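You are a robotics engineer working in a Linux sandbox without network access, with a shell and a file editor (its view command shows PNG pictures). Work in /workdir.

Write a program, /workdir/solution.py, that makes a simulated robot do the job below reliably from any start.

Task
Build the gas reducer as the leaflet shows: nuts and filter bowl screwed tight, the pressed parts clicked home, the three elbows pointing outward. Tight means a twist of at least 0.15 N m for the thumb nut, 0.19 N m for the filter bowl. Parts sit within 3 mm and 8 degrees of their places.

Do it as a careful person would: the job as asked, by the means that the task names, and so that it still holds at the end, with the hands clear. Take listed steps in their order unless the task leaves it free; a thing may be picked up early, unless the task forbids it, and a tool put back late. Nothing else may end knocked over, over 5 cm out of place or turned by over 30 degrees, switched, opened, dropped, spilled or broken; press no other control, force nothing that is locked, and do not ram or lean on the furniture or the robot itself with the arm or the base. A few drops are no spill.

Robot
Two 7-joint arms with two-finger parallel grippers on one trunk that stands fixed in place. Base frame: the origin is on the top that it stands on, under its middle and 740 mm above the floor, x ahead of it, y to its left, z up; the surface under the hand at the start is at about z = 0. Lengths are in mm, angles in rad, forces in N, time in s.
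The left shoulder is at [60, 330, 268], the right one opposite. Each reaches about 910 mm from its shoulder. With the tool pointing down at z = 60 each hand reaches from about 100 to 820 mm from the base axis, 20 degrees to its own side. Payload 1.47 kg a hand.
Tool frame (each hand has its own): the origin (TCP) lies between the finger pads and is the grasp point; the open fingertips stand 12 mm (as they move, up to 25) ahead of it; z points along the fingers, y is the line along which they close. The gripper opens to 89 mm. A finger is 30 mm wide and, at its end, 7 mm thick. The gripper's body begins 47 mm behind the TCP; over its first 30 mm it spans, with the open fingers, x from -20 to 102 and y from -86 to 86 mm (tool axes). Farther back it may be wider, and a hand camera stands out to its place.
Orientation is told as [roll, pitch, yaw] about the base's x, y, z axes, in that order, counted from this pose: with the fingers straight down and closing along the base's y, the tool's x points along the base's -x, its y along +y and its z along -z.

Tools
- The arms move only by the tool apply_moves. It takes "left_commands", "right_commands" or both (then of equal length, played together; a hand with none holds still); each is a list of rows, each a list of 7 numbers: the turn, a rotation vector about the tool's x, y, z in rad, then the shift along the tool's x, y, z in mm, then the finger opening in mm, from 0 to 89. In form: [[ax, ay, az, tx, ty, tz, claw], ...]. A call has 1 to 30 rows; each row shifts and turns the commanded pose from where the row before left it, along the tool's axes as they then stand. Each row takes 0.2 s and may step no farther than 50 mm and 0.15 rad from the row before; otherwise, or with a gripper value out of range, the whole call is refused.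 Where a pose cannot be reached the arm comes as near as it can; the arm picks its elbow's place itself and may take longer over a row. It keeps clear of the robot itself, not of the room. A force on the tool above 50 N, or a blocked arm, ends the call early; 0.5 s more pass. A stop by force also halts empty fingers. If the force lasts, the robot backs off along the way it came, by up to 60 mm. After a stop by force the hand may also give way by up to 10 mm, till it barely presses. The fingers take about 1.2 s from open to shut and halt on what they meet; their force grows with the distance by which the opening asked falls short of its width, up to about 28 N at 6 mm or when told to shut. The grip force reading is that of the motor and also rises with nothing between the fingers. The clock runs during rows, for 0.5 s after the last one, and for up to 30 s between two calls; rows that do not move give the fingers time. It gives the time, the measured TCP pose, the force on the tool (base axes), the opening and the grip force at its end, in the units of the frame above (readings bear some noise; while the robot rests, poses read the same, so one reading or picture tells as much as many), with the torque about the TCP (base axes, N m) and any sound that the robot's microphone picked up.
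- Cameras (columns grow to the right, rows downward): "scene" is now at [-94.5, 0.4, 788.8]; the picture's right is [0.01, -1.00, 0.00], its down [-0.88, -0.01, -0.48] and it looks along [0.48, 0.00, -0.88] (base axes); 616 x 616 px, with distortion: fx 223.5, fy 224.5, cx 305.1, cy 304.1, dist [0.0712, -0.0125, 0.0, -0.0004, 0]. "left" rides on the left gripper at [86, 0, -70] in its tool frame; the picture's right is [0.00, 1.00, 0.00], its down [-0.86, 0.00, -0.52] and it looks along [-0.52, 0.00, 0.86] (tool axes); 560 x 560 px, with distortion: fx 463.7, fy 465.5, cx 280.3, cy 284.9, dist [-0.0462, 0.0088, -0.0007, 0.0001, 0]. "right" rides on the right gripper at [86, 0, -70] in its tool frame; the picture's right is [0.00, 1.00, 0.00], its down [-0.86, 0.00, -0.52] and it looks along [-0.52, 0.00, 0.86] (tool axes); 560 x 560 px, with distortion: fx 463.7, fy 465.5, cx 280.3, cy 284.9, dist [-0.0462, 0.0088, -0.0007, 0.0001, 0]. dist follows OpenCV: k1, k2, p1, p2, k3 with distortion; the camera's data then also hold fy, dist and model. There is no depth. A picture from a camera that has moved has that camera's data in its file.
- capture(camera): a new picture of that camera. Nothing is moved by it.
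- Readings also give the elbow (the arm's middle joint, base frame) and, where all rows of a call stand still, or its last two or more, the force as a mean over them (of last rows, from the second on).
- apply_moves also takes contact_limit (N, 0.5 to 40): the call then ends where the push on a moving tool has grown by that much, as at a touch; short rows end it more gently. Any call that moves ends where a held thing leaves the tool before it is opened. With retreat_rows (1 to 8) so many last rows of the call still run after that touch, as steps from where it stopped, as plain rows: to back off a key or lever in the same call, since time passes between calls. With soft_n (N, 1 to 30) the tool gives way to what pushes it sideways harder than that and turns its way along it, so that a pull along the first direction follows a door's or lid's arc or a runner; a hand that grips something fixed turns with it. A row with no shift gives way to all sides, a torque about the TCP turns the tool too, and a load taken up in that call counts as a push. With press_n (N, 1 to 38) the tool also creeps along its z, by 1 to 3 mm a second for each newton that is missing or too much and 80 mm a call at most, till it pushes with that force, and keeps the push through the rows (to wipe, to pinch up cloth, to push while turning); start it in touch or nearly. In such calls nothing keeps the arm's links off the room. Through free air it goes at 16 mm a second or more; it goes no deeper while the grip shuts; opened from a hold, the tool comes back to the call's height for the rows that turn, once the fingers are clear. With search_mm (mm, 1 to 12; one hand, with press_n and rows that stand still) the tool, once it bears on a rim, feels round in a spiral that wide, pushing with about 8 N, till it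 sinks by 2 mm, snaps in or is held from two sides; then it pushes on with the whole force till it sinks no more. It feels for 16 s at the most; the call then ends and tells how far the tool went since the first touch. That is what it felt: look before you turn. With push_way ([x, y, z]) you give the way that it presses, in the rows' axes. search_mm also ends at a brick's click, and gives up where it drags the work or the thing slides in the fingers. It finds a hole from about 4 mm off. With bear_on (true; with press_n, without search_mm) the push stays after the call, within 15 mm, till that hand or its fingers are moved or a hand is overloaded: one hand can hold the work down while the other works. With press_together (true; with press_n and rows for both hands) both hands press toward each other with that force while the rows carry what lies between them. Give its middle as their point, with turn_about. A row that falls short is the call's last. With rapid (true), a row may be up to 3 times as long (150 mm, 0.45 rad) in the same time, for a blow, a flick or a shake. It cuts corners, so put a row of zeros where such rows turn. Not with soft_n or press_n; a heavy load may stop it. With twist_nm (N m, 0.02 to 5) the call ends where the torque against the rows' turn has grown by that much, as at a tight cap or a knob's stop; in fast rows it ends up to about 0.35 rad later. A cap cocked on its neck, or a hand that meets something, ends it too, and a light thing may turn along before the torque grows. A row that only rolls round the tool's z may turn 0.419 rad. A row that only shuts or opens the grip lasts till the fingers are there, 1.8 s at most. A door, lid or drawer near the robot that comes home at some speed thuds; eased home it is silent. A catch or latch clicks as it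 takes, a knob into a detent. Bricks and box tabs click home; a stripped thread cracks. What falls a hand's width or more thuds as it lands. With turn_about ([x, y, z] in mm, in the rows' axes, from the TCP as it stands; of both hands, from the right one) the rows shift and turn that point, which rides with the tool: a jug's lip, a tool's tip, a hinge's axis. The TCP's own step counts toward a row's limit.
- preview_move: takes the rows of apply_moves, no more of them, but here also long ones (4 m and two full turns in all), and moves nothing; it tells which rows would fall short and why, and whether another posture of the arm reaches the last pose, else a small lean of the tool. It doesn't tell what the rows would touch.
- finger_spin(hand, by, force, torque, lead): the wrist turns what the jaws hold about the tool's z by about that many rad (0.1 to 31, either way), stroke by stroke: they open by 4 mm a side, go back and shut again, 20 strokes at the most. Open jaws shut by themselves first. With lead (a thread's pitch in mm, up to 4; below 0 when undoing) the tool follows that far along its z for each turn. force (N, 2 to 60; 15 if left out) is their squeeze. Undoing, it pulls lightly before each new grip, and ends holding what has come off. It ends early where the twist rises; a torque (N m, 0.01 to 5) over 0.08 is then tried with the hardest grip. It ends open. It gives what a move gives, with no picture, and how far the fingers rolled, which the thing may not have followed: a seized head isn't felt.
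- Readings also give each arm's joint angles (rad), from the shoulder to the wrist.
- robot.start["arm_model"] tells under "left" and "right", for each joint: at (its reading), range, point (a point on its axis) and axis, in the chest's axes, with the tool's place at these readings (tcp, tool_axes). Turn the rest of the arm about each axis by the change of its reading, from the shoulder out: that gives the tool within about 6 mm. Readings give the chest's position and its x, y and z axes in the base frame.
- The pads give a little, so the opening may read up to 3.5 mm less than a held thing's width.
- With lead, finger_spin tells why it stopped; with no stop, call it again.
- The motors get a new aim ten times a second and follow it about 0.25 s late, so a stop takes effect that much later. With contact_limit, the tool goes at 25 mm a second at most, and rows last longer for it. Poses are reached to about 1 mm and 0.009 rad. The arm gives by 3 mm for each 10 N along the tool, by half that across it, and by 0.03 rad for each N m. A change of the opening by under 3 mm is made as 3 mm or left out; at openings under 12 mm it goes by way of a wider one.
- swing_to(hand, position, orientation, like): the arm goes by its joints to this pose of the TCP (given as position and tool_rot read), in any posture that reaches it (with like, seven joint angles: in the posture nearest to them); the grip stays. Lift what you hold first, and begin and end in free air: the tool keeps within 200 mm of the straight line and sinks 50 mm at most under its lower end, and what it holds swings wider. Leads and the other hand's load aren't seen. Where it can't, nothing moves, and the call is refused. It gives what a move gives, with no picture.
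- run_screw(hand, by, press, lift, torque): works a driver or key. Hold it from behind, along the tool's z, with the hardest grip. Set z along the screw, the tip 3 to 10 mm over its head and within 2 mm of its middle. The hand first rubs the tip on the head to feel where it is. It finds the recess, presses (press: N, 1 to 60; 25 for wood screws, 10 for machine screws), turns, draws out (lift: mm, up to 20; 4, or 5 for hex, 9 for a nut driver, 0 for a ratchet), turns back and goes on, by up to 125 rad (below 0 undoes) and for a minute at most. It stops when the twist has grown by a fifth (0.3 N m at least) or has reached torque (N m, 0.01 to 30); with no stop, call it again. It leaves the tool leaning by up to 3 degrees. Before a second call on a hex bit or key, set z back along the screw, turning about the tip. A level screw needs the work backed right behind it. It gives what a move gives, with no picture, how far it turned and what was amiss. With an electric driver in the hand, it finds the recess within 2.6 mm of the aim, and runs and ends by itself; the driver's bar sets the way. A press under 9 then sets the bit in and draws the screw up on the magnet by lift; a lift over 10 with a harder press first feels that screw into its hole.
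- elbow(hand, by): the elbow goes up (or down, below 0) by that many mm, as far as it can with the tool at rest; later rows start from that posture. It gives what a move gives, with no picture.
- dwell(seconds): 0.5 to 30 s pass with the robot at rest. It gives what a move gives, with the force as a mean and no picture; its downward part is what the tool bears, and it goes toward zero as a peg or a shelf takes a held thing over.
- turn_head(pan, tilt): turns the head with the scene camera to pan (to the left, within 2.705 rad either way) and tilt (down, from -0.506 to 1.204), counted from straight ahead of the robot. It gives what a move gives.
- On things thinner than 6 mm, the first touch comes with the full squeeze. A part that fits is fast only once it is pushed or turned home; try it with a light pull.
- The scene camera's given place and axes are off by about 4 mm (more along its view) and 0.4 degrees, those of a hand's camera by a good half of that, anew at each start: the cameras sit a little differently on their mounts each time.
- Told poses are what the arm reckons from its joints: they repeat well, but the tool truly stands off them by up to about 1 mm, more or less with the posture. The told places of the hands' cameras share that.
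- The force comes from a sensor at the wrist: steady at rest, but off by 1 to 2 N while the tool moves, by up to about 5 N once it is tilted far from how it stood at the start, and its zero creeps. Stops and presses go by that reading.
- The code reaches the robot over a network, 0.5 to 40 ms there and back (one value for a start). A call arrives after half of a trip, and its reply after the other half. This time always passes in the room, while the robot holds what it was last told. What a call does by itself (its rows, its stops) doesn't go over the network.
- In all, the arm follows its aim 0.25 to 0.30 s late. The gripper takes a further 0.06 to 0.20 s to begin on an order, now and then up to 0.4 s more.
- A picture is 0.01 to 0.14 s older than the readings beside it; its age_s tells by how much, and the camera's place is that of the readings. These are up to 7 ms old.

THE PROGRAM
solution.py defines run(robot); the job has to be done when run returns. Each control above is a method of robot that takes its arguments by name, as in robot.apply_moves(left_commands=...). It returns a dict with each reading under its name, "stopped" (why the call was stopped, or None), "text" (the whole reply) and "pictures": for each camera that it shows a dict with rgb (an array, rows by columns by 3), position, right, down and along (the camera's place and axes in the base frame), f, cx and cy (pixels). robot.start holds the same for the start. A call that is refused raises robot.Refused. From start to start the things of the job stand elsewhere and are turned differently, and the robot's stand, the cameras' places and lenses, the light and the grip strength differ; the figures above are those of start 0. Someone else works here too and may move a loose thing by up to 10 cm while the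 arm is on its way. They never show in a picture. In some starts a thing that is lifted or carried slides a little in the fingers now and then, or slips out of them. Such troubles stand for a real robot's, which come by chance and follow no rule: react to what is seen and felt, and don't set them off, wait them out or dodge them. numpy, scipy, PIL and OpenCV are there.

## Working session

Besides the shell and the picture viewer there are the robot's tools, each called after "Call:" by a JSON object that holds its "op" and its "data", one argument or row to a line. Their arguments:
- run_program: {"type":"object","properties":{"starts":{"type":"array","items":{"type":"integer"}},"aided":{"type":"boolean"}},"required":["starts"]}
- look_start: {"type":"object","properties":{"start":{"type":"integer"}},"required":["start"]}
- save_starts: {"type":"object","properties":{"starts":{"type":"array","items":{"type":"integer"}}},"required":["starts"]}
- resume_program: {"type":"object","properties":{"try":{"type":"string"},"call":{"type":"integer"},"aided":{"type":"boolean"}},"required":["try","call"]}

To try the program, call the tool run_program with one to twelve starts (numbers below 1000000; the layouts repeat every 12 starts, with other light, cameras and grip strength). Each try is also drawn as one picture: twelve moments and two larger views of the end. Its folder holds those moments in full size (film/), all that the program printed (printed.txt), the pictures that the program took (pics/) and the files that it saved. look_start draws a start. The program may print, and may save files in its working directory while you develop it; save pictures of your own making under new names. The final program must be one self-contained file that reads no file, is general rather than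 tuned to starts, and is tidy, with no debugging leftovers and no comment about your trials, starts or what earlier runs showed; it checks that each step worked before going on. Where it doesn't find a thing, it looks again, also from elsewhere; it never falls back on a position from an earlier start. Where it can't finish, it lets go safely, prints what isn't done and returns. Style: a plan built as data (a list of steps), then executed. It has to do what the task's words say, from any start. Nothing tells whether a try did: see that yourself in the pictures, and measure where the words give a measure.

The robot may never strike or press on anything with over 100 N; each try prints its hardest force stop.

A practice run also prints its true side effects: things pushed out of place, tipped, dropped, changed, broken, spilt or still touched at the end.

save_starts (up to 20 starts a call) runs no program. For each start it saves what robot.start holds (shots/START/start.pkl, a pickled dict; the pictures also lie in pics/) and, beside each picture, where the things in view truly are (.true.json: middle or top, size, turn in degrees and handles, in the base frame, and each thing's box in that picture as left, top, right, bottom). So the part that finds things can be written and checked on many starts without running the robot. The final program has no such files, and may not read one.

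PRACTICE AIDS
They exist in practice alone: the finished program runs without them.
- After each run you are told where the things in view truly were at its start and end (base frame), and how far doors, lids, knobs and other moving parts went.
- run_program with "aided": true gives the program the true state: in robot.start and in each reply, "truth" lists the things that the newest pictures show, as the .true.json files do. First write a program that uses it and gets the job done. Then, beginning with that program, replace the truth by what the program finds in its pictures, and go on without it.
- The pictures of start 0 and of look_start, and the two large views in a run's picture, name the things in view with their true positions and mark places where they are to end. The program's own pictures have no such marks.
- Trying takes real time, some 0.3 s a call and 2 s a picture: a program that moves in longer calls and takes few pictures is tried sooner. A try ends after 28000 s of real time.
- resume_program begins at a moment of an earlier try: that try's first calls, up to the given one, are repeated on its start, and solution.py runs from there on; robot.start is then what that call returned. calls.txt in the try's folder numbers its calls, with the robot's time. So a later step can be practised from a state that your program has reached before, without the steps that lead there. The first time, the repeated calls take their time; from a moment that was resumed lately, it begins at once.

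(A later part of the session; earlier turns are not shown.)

Call:
{"op": "resume_program", "data": {
  "try": "043_start117",
  "call": 770,
  "aided": true
}}

```text
start 117: the program ran to its end; ended at 3667 s after 729 calls; force stops 4, the hardest at 53 N; side effects: none; picture: runs/047_start117/film.png
truly, at the start (base frame, mm): valve pin middle [344.0, 345.0, 7.0], turned 179.0 degrees; valve lever middle [387.0, 261.0, 4.0], turned -89.0 degrees; diaphragm middle [182.0, 464.0, 11.0], turned 33.0 degrees; main spring middle [147.0, 108.0, 15.0], turned 16.0 degrees; spring seat middle [191.0, 257.0, 7.0], turned 176.0 degrees; reducer cover middle [450.0, 483.0, 27.0], turned 87.0 degrees; filter element middle [269.0, 301.0, 13.0], turned -74.0 degrees; ring magnet middle [211.0, 157.0, 5.0], turned 125.0 degrees; thumb nut middle [475.0, 98.0, 7.0], turned 177.0 degrees; thumb nut middle [511.0, -314.0, 7.0], turned -95.0 degrees; thumb nut middle [360.0, -109.0, 7.0], turned -96.0 degrees; thumb nut middle [28.0, -134.0, 7.0], turned 58.0 degrees; adjuster cap middle [149.0, 6.0, 7.0], turned 122.0 degrees; filter bowl middle [471.0, -2.0, 19.0], turned 146.0 degrees; water elbow middle [453.0, -87.0, 9.0], turned 10.0 degrees; water elbow middle [327.0, -24.0, 12.0], turned 80.0 degrees
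truly, at the end (base frame, mm): reducer cover middle [345.0, 100.0, 86.0], turned 90.0 degrees; thumb nut middle [384.0, 139.0, 73.0], turned 170.0 degrees; thumb nut middle [384.0, 61.0, 73.0], turned -146.0 degrees; thumb nut middle [306.0, 61.0, 73.0], turned -101.0 degrees; thumb nut middle [306.0, 139.0, 73.0], turned 43.0 degrees; adjuster cap middle [345.0, 100.0, 111.0], turned 122.0 degrees; filter bowl middle [345.0, 188.0, 57.0], turned -10.0 degrees; water elbow middle [323.0, 10.0, 49.0], turned -90.0 degrees; water elbow middle [367.0, 10.0, 49.0], turned -88.0 degrees; gas elbow middle [263.0, 100.0, 49.0], turned -92.0 degrees; temperature sensor middle [417.0, 83.0, 50.0], turned -156.0 degrees; inlet bung middle [417.0, 119.0, 45.0], turned -142.0 degrees
filter bowl: the right arm was stopped: stopped in row 3 (right hand): the force on the tool passed its limit at 53 N (the readings are from after the stop); the commanded pose is now the measured one
filter bowl: the filter bowl slipped out of the fingers
filter bowl: the filter bowl does not come free of the body
filter bowl: the left arm was stopped: stopped in row 2 (left hand): the force on the tool passed its limit at 50 N (the readings are from after the stop); the commanded pose is now the measured one
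filter bowl: the filter bowl slipped out of the fingers
filter bowl: the filter bowl slipped out of the fingers
filter bowl: no filter bowl is to be seen
filter bowl: the right arm was stopped: stopped in row 2 (right hand): the force on the tool passed its limit at 50 N (the readings are from after the stop); the commanded pose is now the measured one
False
gas elbow: the gas elbow is no longer where it was
True
True
True
real 2088s, in calls 1550s, pictures 167
```

```bash
cd /workdir; n=$(grep -n "===== water elbow" runs/047_start117/log.txt | head -1 | cut -d: -f1); tail -n +$n runs/047_start117/log.txt | grep "^##" | grep -v "## body" | cut -c1-170 | head -60; grep -n -B3 "does not come free\|passed its limit at 53" runs/047_start117/log.txt | cut -c1-260 | head -14
```

```text
## ===== water elbow
## seen water elbow[327. -24.]0 water elbow[457. -93.]0?
## no move 0
## move right yaw -1.75 tilt 0.0 open 40.9 to [153. 121.   9.] yaw -3.06 tries 1 price 17.4 effort 0.1 sprawl 0.01 0.4
## there [-0.83  0.18  0.  ] 0.67 0.78
## flip 0.64 0.38
## there [0.   0.64 0.  ] 0.57 0.72
## between [326.83 -23.48   9.01] up [-0.07  1.    0.02] off [-0.15  0.65 -0.11]
## width -0.2
## hold [-0.   -0.18 -0.  ] [ 0.   -0.04  0.  ] 0.41
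## hold [ 0.  -0.5  0. ] [ 0.   -0.08  0.  ] 0.45
## seen water elbow[170. 106.]0
## move right yaw -1.5 tilt 0.95 open 53.3 to [368.  21.  37.] yaw -3.14 tries 1 price 11.5 effort 0.0 sprawl 0.47 0.47
## there [0.27 0.19 0.  ] 0.79 0.84
## flip 0.73 0.31
## there [-0.43 -0.08  0.  ] 0.7 0.88
## between [170.33 105.77   8.35] up [-0.11  0.99  0.  ] off [-0.74 -0.4  -0.34]
## width 0.3
## hold [ 0.49  0.01 -0.04] [ 0.03  0.   -0.03] 0.68
## hold [ 0.41  0.03 -0.03] [ 0.05  0.11 -1.92] 0.69
## touch True [-0.35  0.7   5.29]
## search [-0.62 -0.02 -0.1 ]
## relaxed [-0.62 -0.02 -0.1 ] [-0.4 -0.2  1. ]
## measure 1 [0.03 0.01 1.08] [ 0.01 -0.16] yaw -4.5 0.64 594
## measure 1 [-0.04 -0.12  0.55] [ 0.17 -0.17] yaw 1.6 0.62 636
## top 1.18
## pressed 12 0.98 [-3.7  0.1 13.6] 0
## pressed 17 0.88 [-4.   0.7 18.6] 0
## pressed 21 0.78 [-5.8  1.5 24.4] 0
## pressed 24 0.68 [-5.3  2.6 26.6] 0
## pressed 26 -0.62 [-7.6  3.5 29.5] 1
## measure 1 [0.09 0.01 0.52] [0.34 0.08] yaw 1.8 0.78 615
## True
## ===== water elbow
## seen water elbow[453. -87.]0
## move right yaw -1.39 tilt 0.95 open 53.3 to [324.  20.  36.] yaw -3.13 tries 1 price 11.6 effort 0.1 sprawl 0.12 0.16
## there [ 0.56 -0.11  0.  ] 0.76 0.84
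## flip 0.68 0.31
## there [-0.27 -0.27  0.  ] 0.66 0.86
## between [453.5  -87.67   8.45] up [-0.11  0.99  0.02] off [-0.12 -0.35 -0.44]
## width 0.3
## hold [ 0.22 -0.02  0.31] [ 0.02 -0.18 -0.02] 0.66
## hold [ 0.68 -0.04 -0.32] [ 0.34  1.2  -1.99] 0.66
## touch True [ 0.04 -0.22  5.12]
## search [-0.63 -0.29 -0.37]
## relaxed [-0.63 -0.29 -0.37] [-1.   0.1  0.2]
## measure 1 [ 0.05 -0.03  1.2 ] [ 0.16 -0.21] yaw -3.7 0.66 549
## measure 1 [-0.    0.23  1.8 ] [0.13 0.11] yaw -0.0 0.74 557
## top 1.17
## pressed 12 0.97 [ 0.3 -0.5 12.4] 0
## pressed 17 0.87 [-1.5 -1.9 18.7] 0
## pressed 21 0.77 [-1.2 -1.2 22.1] 0
## pressed 24 0.57 [-2.3 -2.4 25.9] 0
## pressed 26 -0.23 [-3.5 -4.  28.9] 1
## measure 1 [0.09 0.2  0.32] [ 0.19 -0.18] yaw -0.5 0.66 657
## True
## real 2088s, in calls 1550s, pictures 167
117-90 t2269.0 apply_moves {'right':(3,[0.0,0.0,0.0,0.0,0.0,0.0],29.5)} -> [345.6,188.3,83.7] [0.002,0.0,-2.091] [0.1,0.3,0.8] [-0.06,0.0,0.02] 37.6 27.6 q[0.9,0.6,0.2,1.7,-0.2,0.9,0.1] 
118-## width 0.1
119-91 t2270.2 apply_moves {'right':(1,[0.0,0.0,0.0,0.0,0.03,-15.0],29.5),'contact_limit':35} -> [345.0,187.5,85.4] [0.0,-0.007,-2.088] [5.1,9.2,-19.9] [0.08,-0.06,0.12] 37.6 27.7 q[0.9,0.6,0.2,1.7,-0.2,0.9,0.1] 
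120:92 t2271.2 apply_moves {'right':(3,[0.0,-0.0,0.0,0.39,0.02,-49.51],29.5)} -> [343.1,183.7,95.2] [-0.002,-0.026,-2.094] [-1.1,-1.4,2.2] [-0.11,-0.08,0.02] 37.6 28.1 q[0.9,0.6,0.2,1.7,-0.2,1.0,0.1] stops so far: 1, the hardest at 53 N | stopped in row 3 (rig
121:## filter bowl: the right arm was stopped: stopped in row 3 (right hand): the force on the tool passed its limit at 53 N (the readings are from after the stop); the commanded pose is now the measured one
--
213-## width 0.1
214-162 t2421.4 apply_moves {'left':(1,[0.0,0.0,0.0,0.03,0.03,-15.0],29.5),'contact_limit':35} -> [345.2,188.0,84.9] [0.0,0.0,-2.091] [-2.0,-1.7,2.5] [0.17,-0.06,0.15] 37.6 27.8 q[-0.3,-0.3,0.8,2.7,0.4,0.7,1.2] stops so far: 1, the hardest at 53 N | stopped in
215-163 t2423.0 apply_moves {'left':(3,[0.0,0.0,0.0,0.0,0.0,0.0],51.5)} -> [345.0,188.1,83.9] [0.0,0.0,-2.091] [-1.2,-1.4,-0.5] [0.19,-0.12,-0.02] 51.2 0.1 q[-0.3,-0.3,0.8,2.8,0.4,0.7,1.2] stops so far: 1, the hardest at 53 N
216:## filter bowl: the filter bowl does not come free of the body
```

```bash
cd /workdir && ls dev dev/src && cat dev/src/60_job* 
```

```text
dev:
bare.py
base0.py
brief.sh
build.sh
cal0.pkl
cal0z.pkl
ctx.py
dry.py
dryrests.py
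drytight.py
e1.py
e10.py
e11.py
e12.py
e13.py
e14.py
e15.py
e16.py
e17.py
e18.py
e2.py
e3.py
e4.py
e5.py
e6.py
e7.py
e8.py
e9.py
faults.py
final.py
fitbody.py
fitparts.py
flips.py
harness.py
holds.py
holdset.py
hues.py
hunts.py
idset.py
measures.py
mem.py
mkstate.py
mont.py
overs.py
pickset.py
presses.py
r117.py
remeasure.py
searches.py
sec.sh
slips.py
src
src_run23
src_run30b
src_run34
src_run37
src_run42
src_run43
studies.py
sub.py
testscan.py
timing.py
tools.py

dev/src:
00_head.py
10_geometry.py
15_shapes.py
20_view.py
30_models.py
35_scan.py
40_motion.py
45_plan.py
50_bench.py
60_job.py
70_build.py
# ---------------------------------------------------------------- handling parts

TILTS = (0.0, 0.3, -0.3, 0.45, -0.45, 0.6, -0.6, 0.8, 0.95, 1.08)
SLACKS = (9.0, 5.5, 3.2)  # by how much the fingers open to let go, as the room allows
HIGHEST_RELEASE = 5.0  # over the table, where a tilted hand can't get lower with a part that it has turned over


@dataclass
class Grasp:
    tool: Pose
    pinch: Pinch
    tilt: float
    aside: float
    cramped: bool  # close to the robot, a tilted hand holds back a little and comes and goes aslant
    opening: float = 0.0

    def above(self, by):
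        return self.tool.raised(by).shifted(-1.3 * by * self.cramped * self.tool.axis * (1, 1, 0))

    @property
    def headroom(self):
        return max(45.0, TRAVEL_HEIGHT + 3 - lowest(placed(hand_balls(round(self.opening)), self.tool)))

    @property
    def lifted(self):
        return self.above(TRAVEL_HEIGHT + 3)


def grasp_at(pose, pinch, yaw, tilt, aside, cramped=False):
    """The grasp whose pads reach down past the pinch's middle with their end or, if tilted, with a corner."""
    middle = pose(pinch.middle)
    depth = min(pinch.depth * (1 if abs(pose.axis[2]) > 0.9 else 1.2), middle[2] - 1.6)
    from_side = min(15.0, depth * (0.85 if cramped else 0.5) / max(abs(np.sin(tilt)), 1e-6))
    from_end = (depth - from_side * abs(np.sin(tilt))) / np.cos(tilt)
    R = attitude(yaw, tilt)
    on_pad = vec((from_side - 15) * np.sign(tilt) + aside, 0, tip_reach(pinch.width) - from_end)
    return Grasp(Pose(middle - R @ on_pad, R), pinch, tilt, aside, cramped)


def grasps(pinches, pose, tilts, cramped=False):
    for pinch in pinches:
        if pinch.way is None and abs(pose.axis[2]) > 0.95:
            ways = yaws(24)
        else:
            way = unit(pose.R @ pinch.way if pinch.way else np.cross(pose.axis, EZ))
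            ways = yaws(2) + heading(way) - np.pi / 2 if abs(way[2]) < 0.45 else ()
        for yaw, tilt, aside in itertools.product(ways, tilts, {pinch.aside, -pinch.aside}):
            if not (tilt and aside):
                yield grasp_at(pose, pinch, yaw, tilt, aside, cramped and abs(tilt) < 0.7)


def squared(held, pinch):
    """The part's pose in the hand once the pads have closed on it."""
    way = held.R @ pinch.way if pinch.way else EY - held.axis * held.axis[1]
    middle = held(pinch.middle)
    return held.turned(rotvec(swing(way, EY * np.sign(way[1]))), middle).shifted(-EY * middle[1])


def seen_in_hand(kind, pose, view):
    """A held part's pose, corrected a little, or a lot where the picture shows that it has slid or rolled."""
    middle, pivot = pose(kind.shape.middle), view.tool.R[:, 1]
    sight = unit(middle - view.pose.p)
    own = unit(pose.axis - pivot * (pose.axis @ pivot)) if kind.folds else view.tool.axis
    axes = np.c_[np.cross(pivot, own), pivot, own]
    firm = fit(kind.shape, pose, [view], (1, 1, 1, 0.004, 0.015, 0.008 * bool(kind.folds)), (5, 3, 2), axes=axes)
    guesses = [pose]
    if firm.score < 0.6:
        turns = [0 * own, 0.2 * pivot, -0.2 * pivot] + [own * angle for angle in (-0.2, -0.1, 0.1, 0.2) if kind.folds]
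        guesses = [pose.turned(by, middle).raised(-drop) for by in turns for drop in (0, 3, 7)]
    slid = best_fit(fit(kind.shape, guess, [view], (2, 1, 2, 0.02, 0.07, 0.07 * bool(kind.folds)), (10, 6, 4, 3, 2),
                        axes=axes) for guess in guesses)
    change = rotvec(slid.pose.R @ firm.pose.R.T)
    moved = norm(np.cross(slid.pose(kind.shape.middle) - firm.pose(kind.shape.middle), sight))
    moved += norm(change) * kind.shape.radius
    for f in firm, slid: dbg('hold', (f.pose(kind.shape.middle) - middle) @ view.tool.R, rotvec(f.pose.R @ pose.R.T) @ axes * 57.3, round(f.score, 2))
    if moved > 1 and slid.score > firm.score + max(0.1, 0.7 * norm(change)):
        dbg('slid')
        return slid.pose
    return firm.pose.shifted(sight * (sight @ (middle - firm.pose(kind.shape.middle))))


def room_to_open(tool, width, slack, things):
    """The gap round a hand that lets go here; the palm is to keep farther off than the fingers."""
    balls = placed(np.r_[hand_balls(round(width)), hand_balls(round(width + slack))], tool)
    fingers, palm = balls[balls[:, 3] < 8], balls[balls[:, 3] > 8]
    return min(clearance(fingers, things, 5), lowest(fingers) + 1, clearance(palm, things, 10) - 5, lowest(palm) - 5)


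def shortfall(tool, width):
    """By how much a hand has to stay above this pose to keep off the table."""
    balls = placed(hand_balls(round(width)), tool)
    return max(0.0, 0.5 - lowest(balls), 8 - lowest(balls[balls[:, 3] > 8]))


def eased(shape, goal, tool, width):
    """The change to both poses that keeps the hand off the table, and its price: the part may lean a little, to
    settle when it is let go, and stay higher by what is still lacking."""
    upward = unit(np.cross(tool.axis, -EZ))
    for lean in (0, 0.15, 0.3):
        change = shape.resting(turn(upward * lean) @ goal.R, goal(shape.middle)) @ goal.inv if lean else Pose()
        lift = shortfall(change @ tool, width)
        if lift < 1.5:
            break
    return change.raised(lift), 5 * lean + lift if lift < HIGHEST_RELEASE else np.inf


@dataclass
class Move:
    arm: Arm
    grasp: Grasp
    goal: Pose  # of the part
    rise: float  # from how far above the goal it comes straight down
    price: float
    effort: float
    path: list = None


@dataclass
class Sweep:
    """Tool poses that an empty hand is to go through, coming down on the first."""
    tools: list
    opening: float
    price: float = 0.0
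    bearing: bool = False  # whether it presses down as it goes


@lru_cache(maxsize=None)
def fingertips():
    """Sweeps along x that begin with a fingertip at the origin and nothing lower, and the hand's balls for each."""
    sweeps = []
    for yaw, tilt, lean, opening, side, x in itertools.product(yaws(12), (0, 0.5, -0.5, 0.9), (0, 0.2, -0.2, 0.5, -0.5),
                                                               (0, 40, 80), (-1, 1), (0, -11.8, 11.8)):
        R = attitude(yaw, tilt) @ turn(EX * lean)
        tool = Pose(-R @ vec(x, side * (opening / 2 + 3.3), tip_reach(opening) - 3.2), R)
        if lowest(placed(hand_balls(opening), tool)) > -4:
            aslant = 4 * abs(tilt) + 6 * abs(lean) + 2 * abs(np.sin(2 * yaw))
            off_front = (abs(x * np.sin(yaw)) + x * np.cos(yaw)) / 8 - 2 * side * np.sin(yaw)
            sweeps.append(Sweep([tool], opening, aslant + off_front))
    sweeps.sort(key=lambda sweep: sweep.price)
    return sweeps, np.array([placed(hand_balls(sweep.opening), *sweep.tools) for sweep in sweeps])


def roomy(hands, picks, frame, tree, gap):
    """Those picked rows of balls that, set in the frame, keep the gap from the tree's points."""
    for radius in np.unique(hands[0, :, 3]):
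        centres = frame(hands[picks][:, hands[0, :, 3] == radius, :3])
        picks = picks[np.isinf(tree.query(centres, distance_upper_bound=radius + gap)[0]).all(1)]
    return picks


class Hands(Bench):
    """Picking parts up, carrying them and putting them down."""

    def options(self, part, goals, rise, tilts, things):
        """Moves of the part to one of the (price, pose) goals with room and reach at both ends, the handiest first."""
        kind, ends, options = part.kind, {}, []
        cramped = clearance(placed(kind.shape.balls, part.pose), self.trunk, 40) < 40
        pinches = kind.pinches + kind.makeshifts * (kind in self.upset)
        for grasp in grasps(pinches, part.pose, tilts, cramped):
            width = grasp.pinch.width
            for grasp.opening in (width + 14, width + 8):
                balls = placed(hand_balls(round(grasp.opening)), *map(grasp.above, (0, 12, 30, 60)))
                room = clearance(balls, things, 7)
                if room > 4:
                    break
            if room < 1.5 or lowest(balls[balls[:, 3] > 8]) < 6 or clearance(balls, [part.thing], 1) < 0.5:
                continue
            in_part = squared(grasp.tool.inv @ part.pose, grasp.pinch).inv
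            first_price = 4 / room + (grasp.opening < width + 10) * 0.5
            first_price += pinches.index(grasp.pinch) + 5 * (grasp.pinch not in kind.pinches)
            starts = [(arm, self.effort(arm, grasp.tool),
                       self.staleness(arm, grasp.tool) + 0.6 * (arm not in self.busy)) for arm in self.arms]
            for price, goal in goals:
                tool = goal @ in_part
                lean = angle_between(tool.axis, -EZ)
                if lean > 1.0:
                    continue
                key = (*tool.p.round(), *tool.R[:, 1:].ravel().round(2), width)
                if key not in ends:
                    change, extra = eased(kind.shape, goal, tool, width)
                    room = room_to_open(change @ tool, width, SLACKS[-1], things) if extra < np.inf else 0
                    ends[key] = change, extra, room, [self.effort(arm, tool) for arm in self.arms]
                change, extra, room, efforts = ends[key]
                if room > 0.3:
                    price += 8 / (room + 0.5) + 4 * (grasp.tilt ** 2 + 1.5 * lean ** 2) + 1.5 * (lean > 0.1) + extra
                    price += first_price + norm(rotvec(tool.R @ grasp.tool.R.T)) / 5
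                    goal, tool = change @ goal, change @ tool
                    options += [(Move(arm, grasp, goal, rise, price + bother + a + b, a + b), tool, key)
                                for (arm, a, bother), b in zip(starts, efforts)]
        known = {}
        for move, tool, key in sorted(options, key=lambda option: option[0].price):
            grasp, chain = move.grasp, move.arm.chain
            for name, poses in ((id(grasp), (grasp.tool, grasp.lifted)), (key, (tool, tool.raised(rise)))):
                if (chain, name) not in known:
                    known[chain, name] = all(chain.reaches(pose, things) for pose in poses)
                if not known[chain, name]:
                    break
            else:
                yield move, tool

    def choose(self, part, goals, rise, tilts=TILTS, easy=False):
        """The handiest move whose whole path is open; with easy, only one that strains no arm."""
        things, failed = self.things(without=part), []
        for move, tool in self.options(part, goals, rise, tilts, things):
            arm, grasp = move.arm, move.grasp
            if len(failed) > 30:
                break
            alike = sum(other is arm and norm(rotvec(R.T @ grasp.tool.R)) < 0.28 for other, R in failed)
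            if alike >= 3 or easy and move.effort > 5:
                continue
            failed.append((arm, grasp.tool.R))
            loaded = np.r_[hand_balls(round(grasp.pinch.width)), placed(part.kind.shape.balls, tool.inv @ move.goal)]
            there = next(arm.routes(grasp.above(grasp.headroom), self.things(), (grasp.tool, grasp.lifted)), None)
            back = there and next(arm.routes(tool.raised(rise), things, [tool], (grasp.lifted, there[2]), loaded), None)
            if back and not (easy and max(Chain.sprawl(there[2]), Chain.sprawl(back[2])) > 0.8):
                self.use(arm)
                if arm.permits(there[0], [grasp.tool]) and arm.permits(there[0], [grasp.lifted], *back[:2]):
                    move.path = there[0]
                    dbg('move', arm.side, 'yaw', round(grasp.tool.yaw, 2), 'tilt', grasp.tilt, 'open', grasp.opening, 'to', move.goal.p.round(), 'yaw', round(tool.yaw, 2), 'tries', len(failed), 'price', round(move.price, 1), 'effort', round(move.effort, 1), 'sprawl', round(Chain.sprawl(there[2]), 2), round(Chain.sprawl(back[2]), 2))
                    return move
        dbg('no move', len(failed))
        return None

    def still_there(self, part, pose, view, reaches):
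        """The part's pose as this picture has it, provided that nobody has moved it."""
        seen = refit(part.kind, pose, [view], reaches, self.things(without=part))
        worth, shown = self.scan(view).worth(part.kind.shape, seen.pose)
        dbg('there', seen.pose.p - pose.p, round(seen.score, 2), round(worth / max(shown, 1), 2))
        on_body = pose(part.kind.shape.corners)[:, 2].min() > 25
        if seen.score < (0.3 if worth > 0.25 * shown or on_body else 0.55) or norm(seen.pose.p - pose.p) > 5:
            raise Trouble(f"the {part.kind.name} is no longer where it was")
        return seen.pose

    def pick(self, part, move):
        """Takes the part and lifts it. If it turns out to lie the other way up, it is left, and False returned."""
        arm, grasp, kind, others = move.arm, move.grasp, part.kind, self.things(without=part)
        self.tried.append((arm, grasp.tool))
        arm.claw = grasp.opening
        arm.travel(move.path, rest=3)
        above = arm.look()
        rocking = 0.003 if abs(part.pose.axis[2]) > 0.999 else 0.08
        pose = self.still_there(part, part.pose, above, (12, 8, 5, 3, 2))
        pose = refit(kind, pose, [above, part.view], (5, 3, 2), others, rocking).pose
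        seen = refit(kind, pose, [above], (3, 2), others)
        if seen.score < PLAIN and kind not in self.upset:
            raise Trouble(f"the {kind.name} does not lie as it seemed to")
        pose = seen.pose
        alike = [other.tool for other in grasps([grasp.pinch], pose, [grasp.tilt], grasp.cramped)
                 if other.aside == grasp.aside]
        tool = grasp.tool = min(alike, key=lambda other: norm(other.R - grasp.tool.R), default=grasp.tool)
        arm.line(grasp.above(grasp.headroom - 10))
        if arm.line(tool, rest=3, contact_limit=6)["stopped"] and arm.pose.p[2] > tool.p[2] + 1.5:
            raise Trouble(f"the fingers met something over the {kind.name}")
        between = arm.look()
        freedom = vec(3, 3, 0.5 + 10 * rocking, rocking, rocking, 0.05 if kind.folds or rocking > 0.01 else 0)
        if (kind.lies or kind in self.upset) and not kind.reversible:
            over = other_way_up(kind, pose, [part.view, above, between], freedom + (0, 0, 0.5, 0, 0, 0), others)
            if over:
                part.pose = over
                arm.line(grasp.above(grasp.headroom), rest=2)
                return False
        self.still_there(part, pose, between, (8, 5, 3, 2))
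        pose = fit(kind.shape, pose, [above, between], freedom, (5, 3, 2, 2), others).pose
        dbg('between', pose(kind.shape.middle), 'up', pose.R[2], 'off', arm.pose.p - tool.p)
        held = squared(arm.pose.inv @ pose, grasp.pinch)
        arm.grip(grasp.pinch.width - grasp.pinch.squeeze)
        dbg('width', round(arm.width - grasp.pinch.width, 1))
        if not -3.2 < arm.width - grasp.pinch.width < 4.8:
            arm.grip(grasp.opening)
            raise Trouble(f"the fingers did not close on the {kind.name} as they should")
        if pose.p[2] > 25 and arm.line(arm.aim.raised(15), contact_limit=35)["stopped"]:
            arm.grip(grasp.opening)
            raise Trouble(f"the {kind.name} does not come free of the body")
        self.loose.remove(part)
        arm.load, self.blocked = Part(kind, held), []
        self.carry(arm, straight(arm.aim, grasp.lifted, step=20), rest=0)
        return True

    def carry(self, arm, path, rest=3):
        name, width = arm.load.kind.name, arm.width
        try:
            arm.travel(path, rest)
        except Trouble:
            if arm.load:
                raise
        if not arm.load or arm.width < width - 4:
            arm.load = None
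            raise Trouble(f"the {name} slipped out of the fingers")

    def bring(self, arm, goal, rise):
        """Carries the held part to rise above the goal and sees how it sits in the fingers there."""
        tool = goal @ arm.load.pose.inv
        path = arm.route(tool.raised(rise), self.things(), [tool])
        if not path:
            self.park(arm)
            self.use(arm)
            path = arm.load and arm.route(tool.raised(rise), self.things(), [tool])
        if not path:
            raise Trouble("the part could not be brought to its place")
        self.carry(arm, path)
        view = arm.look()
        arm.load.pose = arm.pose.inv @ seen_in_hand(arm.load.kind, arm.pose @ arm.load.pose, view)
        return view

    def let_go(self, arm):
        """Opens the fingers and lifts them off; returns where the part was left."""
        part, things = Part(arm.load.kind, arm.pose @ arm.load.pose), self.things()
        slack = next((s for s in SLACKS if room_to_open(arm.pose, arm.width, s, things) > 2), SLACKS[-1])
        arm.grip(arm.width + slack)
        arm.load = None
        rows = arm.rows([arm.aim.raised(up) for up in (5, 12, 24, 38, 52)]) + arm.still(1)
        arm.claw = min(89.0, arm.claw + 20)
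        arm.send(rows + arm.still(3))
        return part

    def free_spots(self, part):
        """Places on the table with room round them, the roomiest in both arms' reach first."""
        things, spots = self.things(without=part), []
        for x, y in itertools.product(range(165, 481, 35), range(-450, 451, 35)):
            spot = vec(x, y + self.body.p[1], 0)
            room = clearance(np.array([(*spot[:2], 8, 0)]), things, 130)
            reach = [norm(spot - arm.chain.foot) for arm in self.arms]
            if room > part.kind.shape.radius + 22 and cv2.pointPolygonTest(self.outline, tuple(spot[:2]), True) > 90:
                spots.append((min(abs(r - 450) for r in reach) / 3 + max(0, max(reach) - 680) / 3 - room, spot))
        chosen = []
        for _, spot in sorted(spots, key=first):
            if all(norm(spot - other) > 90 for other in chosen + self.blocked):
                chosen.append(spot)
        return chosen[:6]

    def set_down(self, arm, goal):
        """A part that touches early at a second place too hangs lower than was thought, and is let go there."""
        self.bring(arm, goal, TRAVEL_HEIGHT + 3)
        tool = goal @ arm.load.pose.inv
        arm.line(Pose((*tool.p[:2], arm.aim.p[2]), tool.R))
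        if arm.line(tool.raised(4), contact_limit=5)["stopped"]:
            self.blocked.append(goal.p)
            if len(self.blocked) < 2:
                raise Trouble("something is in the way on the table")
            arm.rise(6, rest=2)
        arm.feel(tool.raised(-5))
        if arm.load:
            part = self.let_go(arm)
            self.loose.append(Part(part.kind, part.pose, {part.kind: 1.0}))
        else:
            self.withdraw(arm)

    def put_aside(self, arm):
        """Lays what the hand holds on the table, the way up that comes easiest."""
        load, things, options = arm.load, self.things(), []
        for rank, spot in enumerate(self.free_spots(load)):
            for rest, spin, yaw in itertools.product(load.kind.rests, yaws(load.kind.folds or 24), yaws(8)):
                goal = load.kind.shape.resting(turn(EZ * yaw) @ rest @ turn(EZ * spin), spot)
                tool = goal @ load.pose.inv
                lean = angle_between(tool.axis, -EZ)
                if lean < 1.2 and abs(tool.R[2, 1]) < 0.3 and (not spin or abs(rest[2, 2]) < 0.99):
                    change, extra = eased(load.kind.shape, goal, tool, arm.width)
                    price = self.effort(arm, tool) + lean + rank / 2 + 2 * (not load.kind.usual(rest))
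                    options.append((price + min(extra, 20) / 3 + 3 * abs(tool.R[2, 1]), change @ goal, change @ tool))
        for _, goal, tool in sorted(options, key=first)[:60]:
            if (room_to_open(tool, arm.width, SLACKS[-1], things) > 0 and arm.chain.reaches(tool, things)
                    and arm.route(tool.raised(TRAVEL_HEIGHT + 3), things, [tool], tries=2)):
                return self.set_down(arm, goal)
        raise Trouble(f"there is no place to put the {load.kind.name} down")

    def layings(self, part, rests, aims):
        """Priced poses on free spots with the part on one of these rests, from which it can go on to aims(pose)."""
        kind, things, goals = part.kind, self.things(without=part), []
        for (rank, spot), rest in itertools.product(enumerate(self.free_spots(part)), rests):
            plain = abs(rest[2, 2]) > 0.95 and not kind.folds
            for yaw in yaws(1 if plain else 8):
                goal = kind.shape.resting(turn(EZ * yaw) @ rest, spot)
                onward = aims and next(self.options(Part(kind, goal), *aims(goal), things), None)
                if (onward or not aims) and norm(spot - part.middle) + 60 * norm(goal.axis - part.pose.axis) > 50:
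                    price = rank / 3 + (onward[0].price + onward[0].effort if onward else 0)
                    goals.append([(price, goal.turned(EZ * spin, spot)) for spin in yaws(12 if plain else 1)])
        return sum(sorted(goals, key=lambda alike: alike[0][0])[:16 if aims else 48], [])

    def detour(self, part, aims):
        """A move after which the part can go to its aims(pose); else one that raises it, or lets it be raised."""
        kind, now = part.kind, part.kind.rest_like(part.pose.R)
        better = [rest for rest in kind.rests
                  if rest[2, 2] > now[2, 2] + 0.2 and (kind.usual(rest) or abs(rest[2, 2]) < 0.1)][:3]

        def raised(pose):
            turns = [turn(EZ * yaw) @ rest for rest in better for yaw in yaws(8)]
            return [(0, kind.shape.resting(R, pose.p)) for R in turns], TRAVEL_HEIGHT + 3, TILTS

        for rests, onward in (([now] + better, aims), (better, None), ([now], raised)):
            goals = self.layings(part, rests, onward)
            move = goals and self.choose(part, goals, TRAVEL_HEIGHT + 3)
            if move:
                return move
        return None

    def stand_over(self, sweeps, without, frame=Pose()):
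        """Brings a hand over the start of the handiest of the sweeps; returns that arm and that sweep."""
        things, options = self.things(without), []
        for sweep in sweeps:
            tools = [frame @ tool for tool in sweep.tools]
            balls = hand_balls(round(sweep.opening))
            hover = tools[0].raised(max(45.0, TRAVEL_HEIGHT + 3 - lowest(placed(balls, tools[0]))))
            swept = placed(balls, *tools, tools[0].raised(8), tools[0].raised(20), hover)
            room = min(clearance(swept, things, 6), lowest(swept))
            for arm in self.arms if room > 0.8 else ():
                price = sweep.price + self.effort(arm, tools[0]) + self.effort(arm, tools[-1]) + 4 / room
                price += self.staleness(arm, hover) + (arm not in self.busy) + abs(wrap(hover.yaw - arm.pose.yaw)) / 3
                options.append((price, arm, sweep, hover, tools))
        options.sort(key=first)
        for _ in range(2):
            in_reach = (option for option in options if option[1].chain.reaches(option[4][0], things))
            for _, arm, sweep, hover, tools in itertools.islice(in_reach, 24):
                if self.go(arm, hover, tools):
                    return arm, sweep
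            for arm in self.busy:
                self.park(arm)
        raise Trouble(f"the {without.kind.name} cannot be reached from above")

    def nudges(self, part):
        """Sweeps of a fingertip that move a part into the open, from behind it or bearing on its top."""
        skin, foot = part.pose(part.kind.shape.tree.data), part.pose(part.kind.shape.weight_centre) * (1, 1, 0)
        low, top, lengths = skin[:, 2].min(), skin[:, 2].max(), np.arange(0, 49, 4)
        points = np.vstack([pose(shape.tree.data) for shape, pose in self.things(without=part)])
        walls = cKDTree(points[(points[:, 2] > low + 4) & (points[:, 2] < top + 50), :2])
        around, itself, (sweeps, hands) = cKDTree(points), cKDTree(skin), fingertips()
        core, ways = 0.7 * (skin[::7] - foot)[:, None, :2], []
        for angle in yaws(24):
            track = (foot + np.outer(lengths, toward(angle)))[:, :2]
            blocked = np.maximum.accumulate((walls.query(track + core)[0] < 1).mean(0))
            ways.append((walls.query(track[blocked <= blocked[0]])[0].clip(0, 60), angle))
        for gaps, angle in sorted(ways, key=lambda way: way[0].sum())[-8:]:
            frame = flat_pose(*foot, angle)
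            local = frame.inv(skin)
            starts = [(12, local[local[:, 2] > top - 1].mean(0) + 4 * EZ, True)]
            starts += [(abs(off) / 2 + (z - low) / 4, vec(local[local[:, 2] > z - 3, 0].min() - 6, off, z), False)
                       for off in (0, -4, 4) for z in (low + 6, top - 1)]
            for price, start, bearing in starts:
                frames = [frame @ Pose(start + EX * length) for length in lengths]
                picks = roomy(hands, np.arange(len(hands)), frames[0].raised(2 * bearing), itself, 1.5)
                for count, gap in enumerate(gaps, 1):
                    picks = roomy(hands, picks, frames[count - 1], around, 0.8)[:80]
                    gain = count + 4 * np.sqrt([gap, gaps[-1]]).sum()
                    for sweep in (sweeps[i] for i in picks[:20] if count in (4, 6, 9, 13)):
                        crosswise = 5 * bearing * abs(sweep.tools[0].R[0, 1])
                        yield Sweep([there @ sweep.tools[0] for there in frames[:count]], sweep.opening,
                                    price + sweep.price + crosswise - gain, bearing)

    def nudge_clear(self, part):
        """Moves a part away from what it lies against."""
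        arm, sweep = self.stand_over(self.nudges(part), part)
        seen = self.still_there(part, part.pose, arm.look(), (12, 8, 5, 3, 2))
        start = sweep.tools[0].shifted(seen(part.kind.shape.middle) - part.middle)
        shift = sweep.tools[-1].p - sweep.tools[0].p
        dbg('nudge', arm.side, sweep.opening, sweep.bearing, start.p, round(start.yaw, 2), start.axis, shift)
        arm.grip(sweep.opening)
        stopped = arm.line(start.raised(5 * sweep.bearing), step=2.5, rest=2, contact_limit=4)["stopped"]
        if not sweep.bearing and not stopped:
            arm.line(start.shifted(shift), step=2, rest=2, contact_limit=6)
            arm.line(arm.aim.shifted(unit(shift) * -3))
        elif sweep.bearing and arm.feel(start.raised(-4)):
            rows = arm.rows(straight(arm.aim, arm.aim.shifted(shift), 2))
            arm.send(arm.still(4) + rows + arm.still(2), press_n=4, push_way=(-arm.pose.R[2]).tolist())
            arm.relax()
        part.pose = part.pose.shifted((arm.pose.p - start.p) * (1, 1, 0))
        arm.rise(TRAVEL_HEIGHT, rest=2)
```

```bash
cd /workdir && cat dev/src/70_build* && cat dev/sub.py
```

```text
# ---------------------------------------------------------------- building

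class Job(Hands):
    """The actions that the plan is made of."""

    def __init__(self, robot):
        super().__init__(robot)
        self.last_seen = None  # where to begin looking for the part in work
        self.astray = None  # that part, if it has just been seen to lie otherwise than it should

    @property
    def clicked(self):
        """Whether the part in work has been heard to snap home."""
        return any(arm.clicks for arm in self.arms)

    def prepare(self):
        self.find_fixtures()
        views = [view for arm in self.arms for view in self.calibrate(arm)]
        guesses = [self.fixtures[LEAFLET].shifted((x, y, 0)) for x in (-8, 4) for y in (-12, 0, 12)]
        found = best_fit(fit(LEAFLET, guess, views, (10, 10, 0, 0, 0, 0.03), (25, 15, 8, 4, 2)) for guess in guesses)
        dbg('leaflet', found.pose.p, found.pose.p - self.fixtures[LEAFLET].p, round(found.score, 2), round(found.shown))
        if found.score > 0.42 and found.shown > 400:
            self.fixtures[LEAFLET] = found.pose
        self.survey(self.body((-60, 0, 0)), 380, lambda: not any(map(self.lacking, KINDS)))
        self.laid_out = list(self.loose)

    def sight_body(self, arm, view):
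        """Corrects the body's place as this camera sees it from here."""
        others = self.assembly() + ([(arm.load.kind.shape, arm.pose @ arm.load.pose)] if arm.load else [])
        found = fit(BODY, self.body, [view], (2, 2, 0.7, 0, 0, 0.01), (8, 5, 3, 2), others)
        dbg('body', found.pose.p, round(found.pose.yaw, 4), round(found.score, 2), round(found.shown))
        if found.score > 0.35 and found.shown > 400:
            self.fixtures[BODY] = found.pose

    def top_near(self, step):
        """The height of the tallest thing over which the step's part comes down."""
        tops = [step.mouth]
        for shape, pose in [(BODY, Pose())] + [(done.kind.shape, pose) for done, pose in self.built.items()]:
            points = pose(shape.balls[:, :3])
            tops += list(points[np.linalg.norm(points[:, :2] - step.place, axis=1) < step.kind.shape.radius + 8, 2])
        return max(tops)

    def aims(self, step, pose):
        """The priced poses in which a part that now lies like this may be let go, the rise over them and the tilts."""
        kind = step.kind
        if "point" in step.then:
            turns = [(abs(yaw) + bool(yaw), yaw) for yaw in np.arange(-3, 4) / 3]
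        else:
            turns = [(0, yaw + (0 if kind.folds else pose.yaw)) for yaw in yaws(kind.folds or 24)]
        height = step.seat + step.proud
        if pose.axis[2] < 0.9:
            height = max(height, step.mouth - 5)
        goals = [(price, self.body @ step.at(height, yaw)) for price, yaw in turns]
        return goals, max(self.top_near(step) + 16, TRAVEL_HEIGHT) - height, (0.0,) if kind in UPRIGHT_ONLY else TILTS

    def held_at(self, arm):
        """Where the held part's underside is, in the body's frame."""
        if not arm.load:
            raise Trouble("the part left the fingers on its way in")
        return (self.body.inv @ arm.pose @ arm.load.pose).p

    def insert(self, step, move):
        """Brings the held part over its place and feels it in."""
        arm, wanted, rest = move.arm, self.body.inv @ move.goal, step.seat + step.proud
        for _ in range(3):
            self.sight_body(arm, self.bring(arm, self.body @ wanted, move.rise))
            tool = self.body @ wanted @ arm.load.pose.inv
            if room_to_open(tool, arm.width, 0, self.things()) < -0.5:
                raise Trouble(f"the {step.kind.name} sits askew in the fingers")
            arm.line(tool.raised(move.rise - 2))
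            arm.line(tool.raised(self.top_near(step) + 3 - wanted.p[2]), step=10, rest=2)
            stopped = arm.feel(tool.raised(rest - 3.5 - wanted.p[2]))
            dbg('touch', stopped, (self.body.inv @ arm.pose @ arm.load.pose).p - step.at(rest).p if arm.load else None)
            for leeway in (step.leeway, 1.3, 1.3):
                before = self.held_at(arm)[2]
                if not stopped or before < rest + leeway or step.snug:
                    break
                arm.send(arm.still(4), press_n=6, search_mm=4, push_way=(-arm.pose.R[2]).tolist())
                dbg('search', (self.body.inv @ arm.pose @ arm.load.pose).p - step.at(rest).p if arm.load else None)
                if self.held_at(arm)[2] > before - 2 or arm.overloaded:
                    break
            for force in (5, 10, 15, 20, 24, 27, 30, 33, 35) if step.snug else ():
                if step.seat < self.held_at(arm)[2] < step.mouth + 1 - force / 8 and not arm.clicks:
                    arm.push(force)
                    dbg('pushed', force, (self.body.inv @ arm.pose @ arm.load.pose).p - step.at(rest).p if arm.load else None, arm.force, arm.clicks)
            entered = self.held_at(arm)[2] < max(rest + 1.5, rest + step.leeway, step.mouth - 3)
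            arm.relax()
            dbg('relaxed', (self.body.inv @ arm.pose @ arm.load.pose).p - step.at(rest).p if arm.load else None, arm.force - arm.unloaded)
            if norm(self.held_at(arm)[:2] - step.place) < (5 if arm.pose.axis[2] < -0.99 else 8) and entered:
                return
            self.carry(arm, straight(arm.aim, Pose((*arm.aim.p[:2], tool.p[2] + move.rise), arm.aim.R), step=10))
        raise Trouble(f"the {step.kind.name} does not go in")

    def measure(self, step, views, yaw):
        """The fit, in the body's frame, of the part that should stand at its place with about this yaw."""
        shape, spin = step.kind.shape, 0.1 * bool(step.kind.folds)
        others = [(BODY, Pose())] + [(done.kind.shape, pose) for done, pose in self.built.items() if done is not step]

        def best(guesses, shift=0.3, tilt=0.015):
            return best_fit(fit(shape, guess, views, (shift, shift, 1.5, tilt, tilt, spin), (7, 5, 3, 2), others,
                                pivot=shape.middle * EZ) for guess in guesses)

        if spin:
            turns = yaw + np.arange(-5, 6) * 0.07
            yaw = best(flat_pose(*step.place, step.seat + step.proud / 2, angle) for angle in turns).pose.yaw
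        upright = [flat_pose(*step.place, step.seat + rise, yaw) for rise in np.arange(0, step.proud + 6, 2.5)]
        found = best(upright)
        if found.score < 0.6:
            leaning = [pose.turned(toward(way) * 0.18, pose.p) for pose in upright[::2] for way in yaws(6)]
            askew = best(upright + leaning * (len(views) > 1), 1.5, 0.08)
            found = askew if askew.score > found.score + 0.06 else found
        if step.kind in self.upset and not (spin or step.kind.reversible):
            over = best(map(step.kind.turned_over, upright), 1.5)
            found = over if over.score > found.score + 0.08 else found
        if step.bare:
            found.score -= max(view.share(step.bare, shape, found.pose, others) for view in views)
        dbg('measure', len(views), found.pose.p - step.at(step.seat).p, found.pose.axis[:2] * 57.3, 'yaw', round(wrap(found.pose.yaw - step.yaw) * 57.3, 1), round(found.score, 2), round(found.shown))
        return found

    def examine(self, arm, step):
        """Makes sure that the step's part stands in its place, looking from other sides where in doubt."""
        pose, view, views = self.built[step], arm.look(), []
        for turned in (None, 1.6, -3.2):
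            if turned:
                top = self.body(step.at(max(pose.p[2] + 2 * step.kind.shape.half[2], step.mouth) + 2).p)
                view = self.watch(top, 200, along=[arm.pose.yaw + turned], arms=[arm]) or view
            self.sight_body(arm, view)
            views.append(view.within(self.body))
            found = self.measure(step, views, pose.yaw)
            if found.score > PLAIN and step.admits(found.pose):
                self.built[step] = found.pose
                return
        del self.built[step]
        if found.score > PLAIN:
            self.astray = Part(step.kind, self.body @ found.pose, whole=False, view=view)
            self.loose.append(self.astray)
            raise Trouble(f"the {step.kind.name} stands askew")
        raise Trouble(f"the {step.kind.name} does not show in its place")

    def fetch(self, step):
        """Finds the step's part and takes it in a grip that suits its place, laying it differently first if need be."""
        aims = partial(self.aims, step)
        for laid in range(7):
            part, self.astray = self.astray or self.seek(step.kind, self.last_seen), None
            self.last_seen = part.middle
            for arm in self.busy:
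                if arm.drift > 1.3:
                    self.park(arm)
            move = self.choose(part, *aims(part.pose), easy=laid < 2)
            detour = None if move else self.detour(part, aims)
            move = move or detour or self.choose(part, *aims(part.pose))
            if not move:
                self.nudge_clear(part)
            elif not self.pick(part, move):
                self.astray = part
            elif detour:
                self.last_seen = move.goal.p
                self.set_down(move.arm, move.goal)
            else:
                return move
        raise Trouble(f"no grip was found for the {step.kind.name}")

    def set_in(self, step):
        move = self.fetch(step)
        for arm in self.arms:
            arm.clicks = 0
        try:
            self.insert(step, move)
            left_at = self.let_go(move.arm).pose
        except Trouble as trouble:
            if move.arm.load or norm((move.arm.pose.p - move.goal.p)[:2]) > 40:
                raise
            print(f"{step.kind.name}: {trouble} over its place")
            left_at = move.goal
            move.arm.rise(max(3.0, move.goal.p[2] + move.rise + 35 - move.arm.pose.p[2]))
            move.arm.grip(move.grasp.pinch.width + 29)
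        self.built[step] = self.body.inv @ left_at
        self.examine(move.arm, step)

    def attend(self, step, sweeps):
        """Stands over the handiest of the sweeps, given in the body's frame, and looks at the body from there."""
        arm, sweep = self.stand_over(sweeps, step, self.body)
        self.sight_body(arm, arm.look())
        arm.grip(sweep.opening)
        return arm, sweep

    def straddle(self, step, sweeps):
        """Lowers the open fingers round the step's part, to the start of the handiest of the sweeps."""
        arm, sweep = self.attend(step, sweeps)
        tool = self.body @ sweep.tools[0]
        arm.line(tool.raised(30))
        if arm.line(tool, rest=2, contact_limit=5)["stopped"]:
            raise Trouble(f"the fingers met something beside the {step.kind.name}")
        return arm, sweep

    def turnings(self, step):
        """Ways to turn an elbow in its port outward, wholly or in part."""
        height, error = self.built[step].p[2], wrap(self.built[step].yaw - step.yaw)
        shares = (0, 0.3, 0.5, 0.7) if abs(error) > 0.4 else (0,)
        for pinch, yaw, aside, left in itertools.product(step.kind.pinches[:2], yaws(2), (0, 6, -6, 10, -10), shares):
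            hold = grasp_at(Pose(), pinch, yaw, 0.0, aside).tool
            yield Sweep([step.at(height, angle) @ hold for angle in np.linspace(error, error * left, 8)],
                        pinch.width + 7, 6 * left + abs(aside) / 10 + 2 * step.kind.pinches.index(pinch))

    def point(self, step):
        """Turns an elbow in its port till it points outward."""
        for _ in range(6):
            if abs(wrap(self.built[step].yaw - step.yaw)) < (0.13 if self.clicked else 0.05):
                return
            if self.clicked:
                break
            arm, sweep = self.straddle(step, self.turnings(step))
            arm.grip(sweep.opening - 11)
            arm.send(arm.rows(through([arm.aim] + [self.body @ tool for tool in sweep.tools[1:]])) + arm.still(2))
            arm.load = Part(step.kind, sweep.tools[0].inv @ self.built.pop(step))
            self.built[step] = self.body.inv @ self.let_go(arm).pose
            self.examine(arm, step)
        raise Trouble(f"the {step.kind.name} does not turn to point outward")

    def press(self, step):
        """Presses on the part's top with the shut fingers, harder and harder, till it clicks."""
        if self.clicked:
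            return
        top = self.built[step]((0, 0, 2 * step.kind.shape.half[2])) + EZ * tip_reach(0)
        to_go = max(0.5, self.built[step].p[2] - step.seat)
        arm, sweep = self.attend(step, [Sweep([Pose(top - EZ * down, attitude(yaw)) for down in (0, to_go)], 0)
                                        for yaw in yaws(16)])
        tool = self.body @ sweep.tools[0]
        arm.line(tool.raised(6), step=15, rest=2)
        arm.feel(tool.raised(-5))
        dbg('top', round(self.body.inv(arm.pose.p)[2] - tip_reach(0) - 2 * step.kind.shape.half[2] - step.seat, 2))
        for force in (12, 17, 21, *range(24, 39, 2), 38):
            if not arm.clicks:
                arm.push(force)
                dbg('pressed', force, round(self.body.inv(arm.pose.p)[2] - tip_reach(0) - 2 * step.kind.shape.half[2] - step.seat, 2), arm.force, arm.clicks)
        if arm.clicks:
            arm.push(15)
        arm.relax()
        arm.line(tool.raised(25), step=10, rest=2)
        arm.grip(50)
        self.examine(arm, step)
        if not arm.clicks:
            raise Trouble(f"the {step.kind.name} did not click")

    def screw(self, step):
        """Runs a nut or the bowl down its thread and tightens it."""
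        pinch, height = step.kind.pinches[0], self.built[step].p[2]
        to_go, tight = height - step.seat, 0
        arm, sweep = self.straddle(step, [Sweep([grasp.tool, grasp.tool.raised(-to_go)], pinch.width + 9)
                                          for grasp in grasps([pinch], step.at(height), [0.0])])
        seated = sweep.tools[-1]
        for _ in range(6):
            reply = arm.note(self.robot.finger_spin(hand=arm.side, by=25, force=20, lead=step.pitch,
                                                    torque=step.torque * TORQUE_MARGIN))
            dbg('spun', self.body.inv(arm.pose.p) - seated.p, reply.get('fingers rolled'), reply['stopped'])
            to_go = max(0.0, to_go - step.pitch * reply["fingers rolled"] / (2 * np.pi))
            tight = tight + 1 if "torque" in (reply["stopped"] or "") else 0
            if tight == 2:
                break
            arm.line(self.body @ seated.raised(to_go), rest=2)
        arm.rise(50, rest=3)
        self.examine(arm, step)
        if tight < 2 or self.built[step].p[2] > step.seat + 2.2:
            raise Trouble(f"the {step.kind.name} did not come tight on its seat")

    def recover(self):
        """Frees the hands after something has gone wrong."""
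        for arm in self.busy:
            self.last_seen = arm.pose.p * (1, 1, 0)
            self.withdraw(arm)
            if arm.load:
                self.put_aside(arm)

    def carry_out(self, step):
        """Does one step of the plan, trying again where it can; tells whether it is done."""
        self.last_seen, self.tried = self.body(step.at(0).p), []
        for attempt in range(ATTEMPTS):
            try:
                dbg('=====', step.kind.name)
                if attempt:
                    self.recover()
                for arm in self.busy:
                    if arm.drift > 1.3 or attempt > 2:
                        self.park(arm)
                if step not in self.built:
                    self.set_in(step)
                for action in step.then:
                    getattr(self, action)(step)
                return True
            except (Trouble, self.robot.Refused) as trouble:
                print(f"{step.kind.name}: {trouble}")
                self.upset.add(step.kind)
        return False

    def stand_back(self):
        for action in (self.recover, *(lambda arm=arm: self.park(arm) for arm in self.busy)):
            try:
                action()
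            except (Trouble, self.robot.Refused) as trouble:
                print(trouble)


def run(robot):
    job, to_do = Job(robot), list(PLAN)
    try:
        job.prepare()
        while to_do and job.carry_out(to_do[0]):
            to_do.pop(0)
    except (Trouble, robot.Refused) as trouble:
        print(trouble)
    job.stand_back()
    print("Not done: " + ", ".join(step.kind.name for step in to_do) if to_do else "The gas reducer is built.")
def sub(f,a,b):
    import glob
    f=glob.glob('/workdir/dev/src/'+f+'*')[0]
    s=open(f).read(); assert s.count(a)==1,(f,a,s.count(a)); open(f,'w').write(s.replace(a,b))

def cut(f,a,b,new):
    import glob
    f=glob.glob('/workdir/dev/src/'+f+'*')[0]; s=open(f).read(); assert s.count(a)==1,(a,s.count(a)); i=s.index(a); j=s.index(b,i) if b else len(s); open(f,'w').write(s[:i]+new+s[j:])
```

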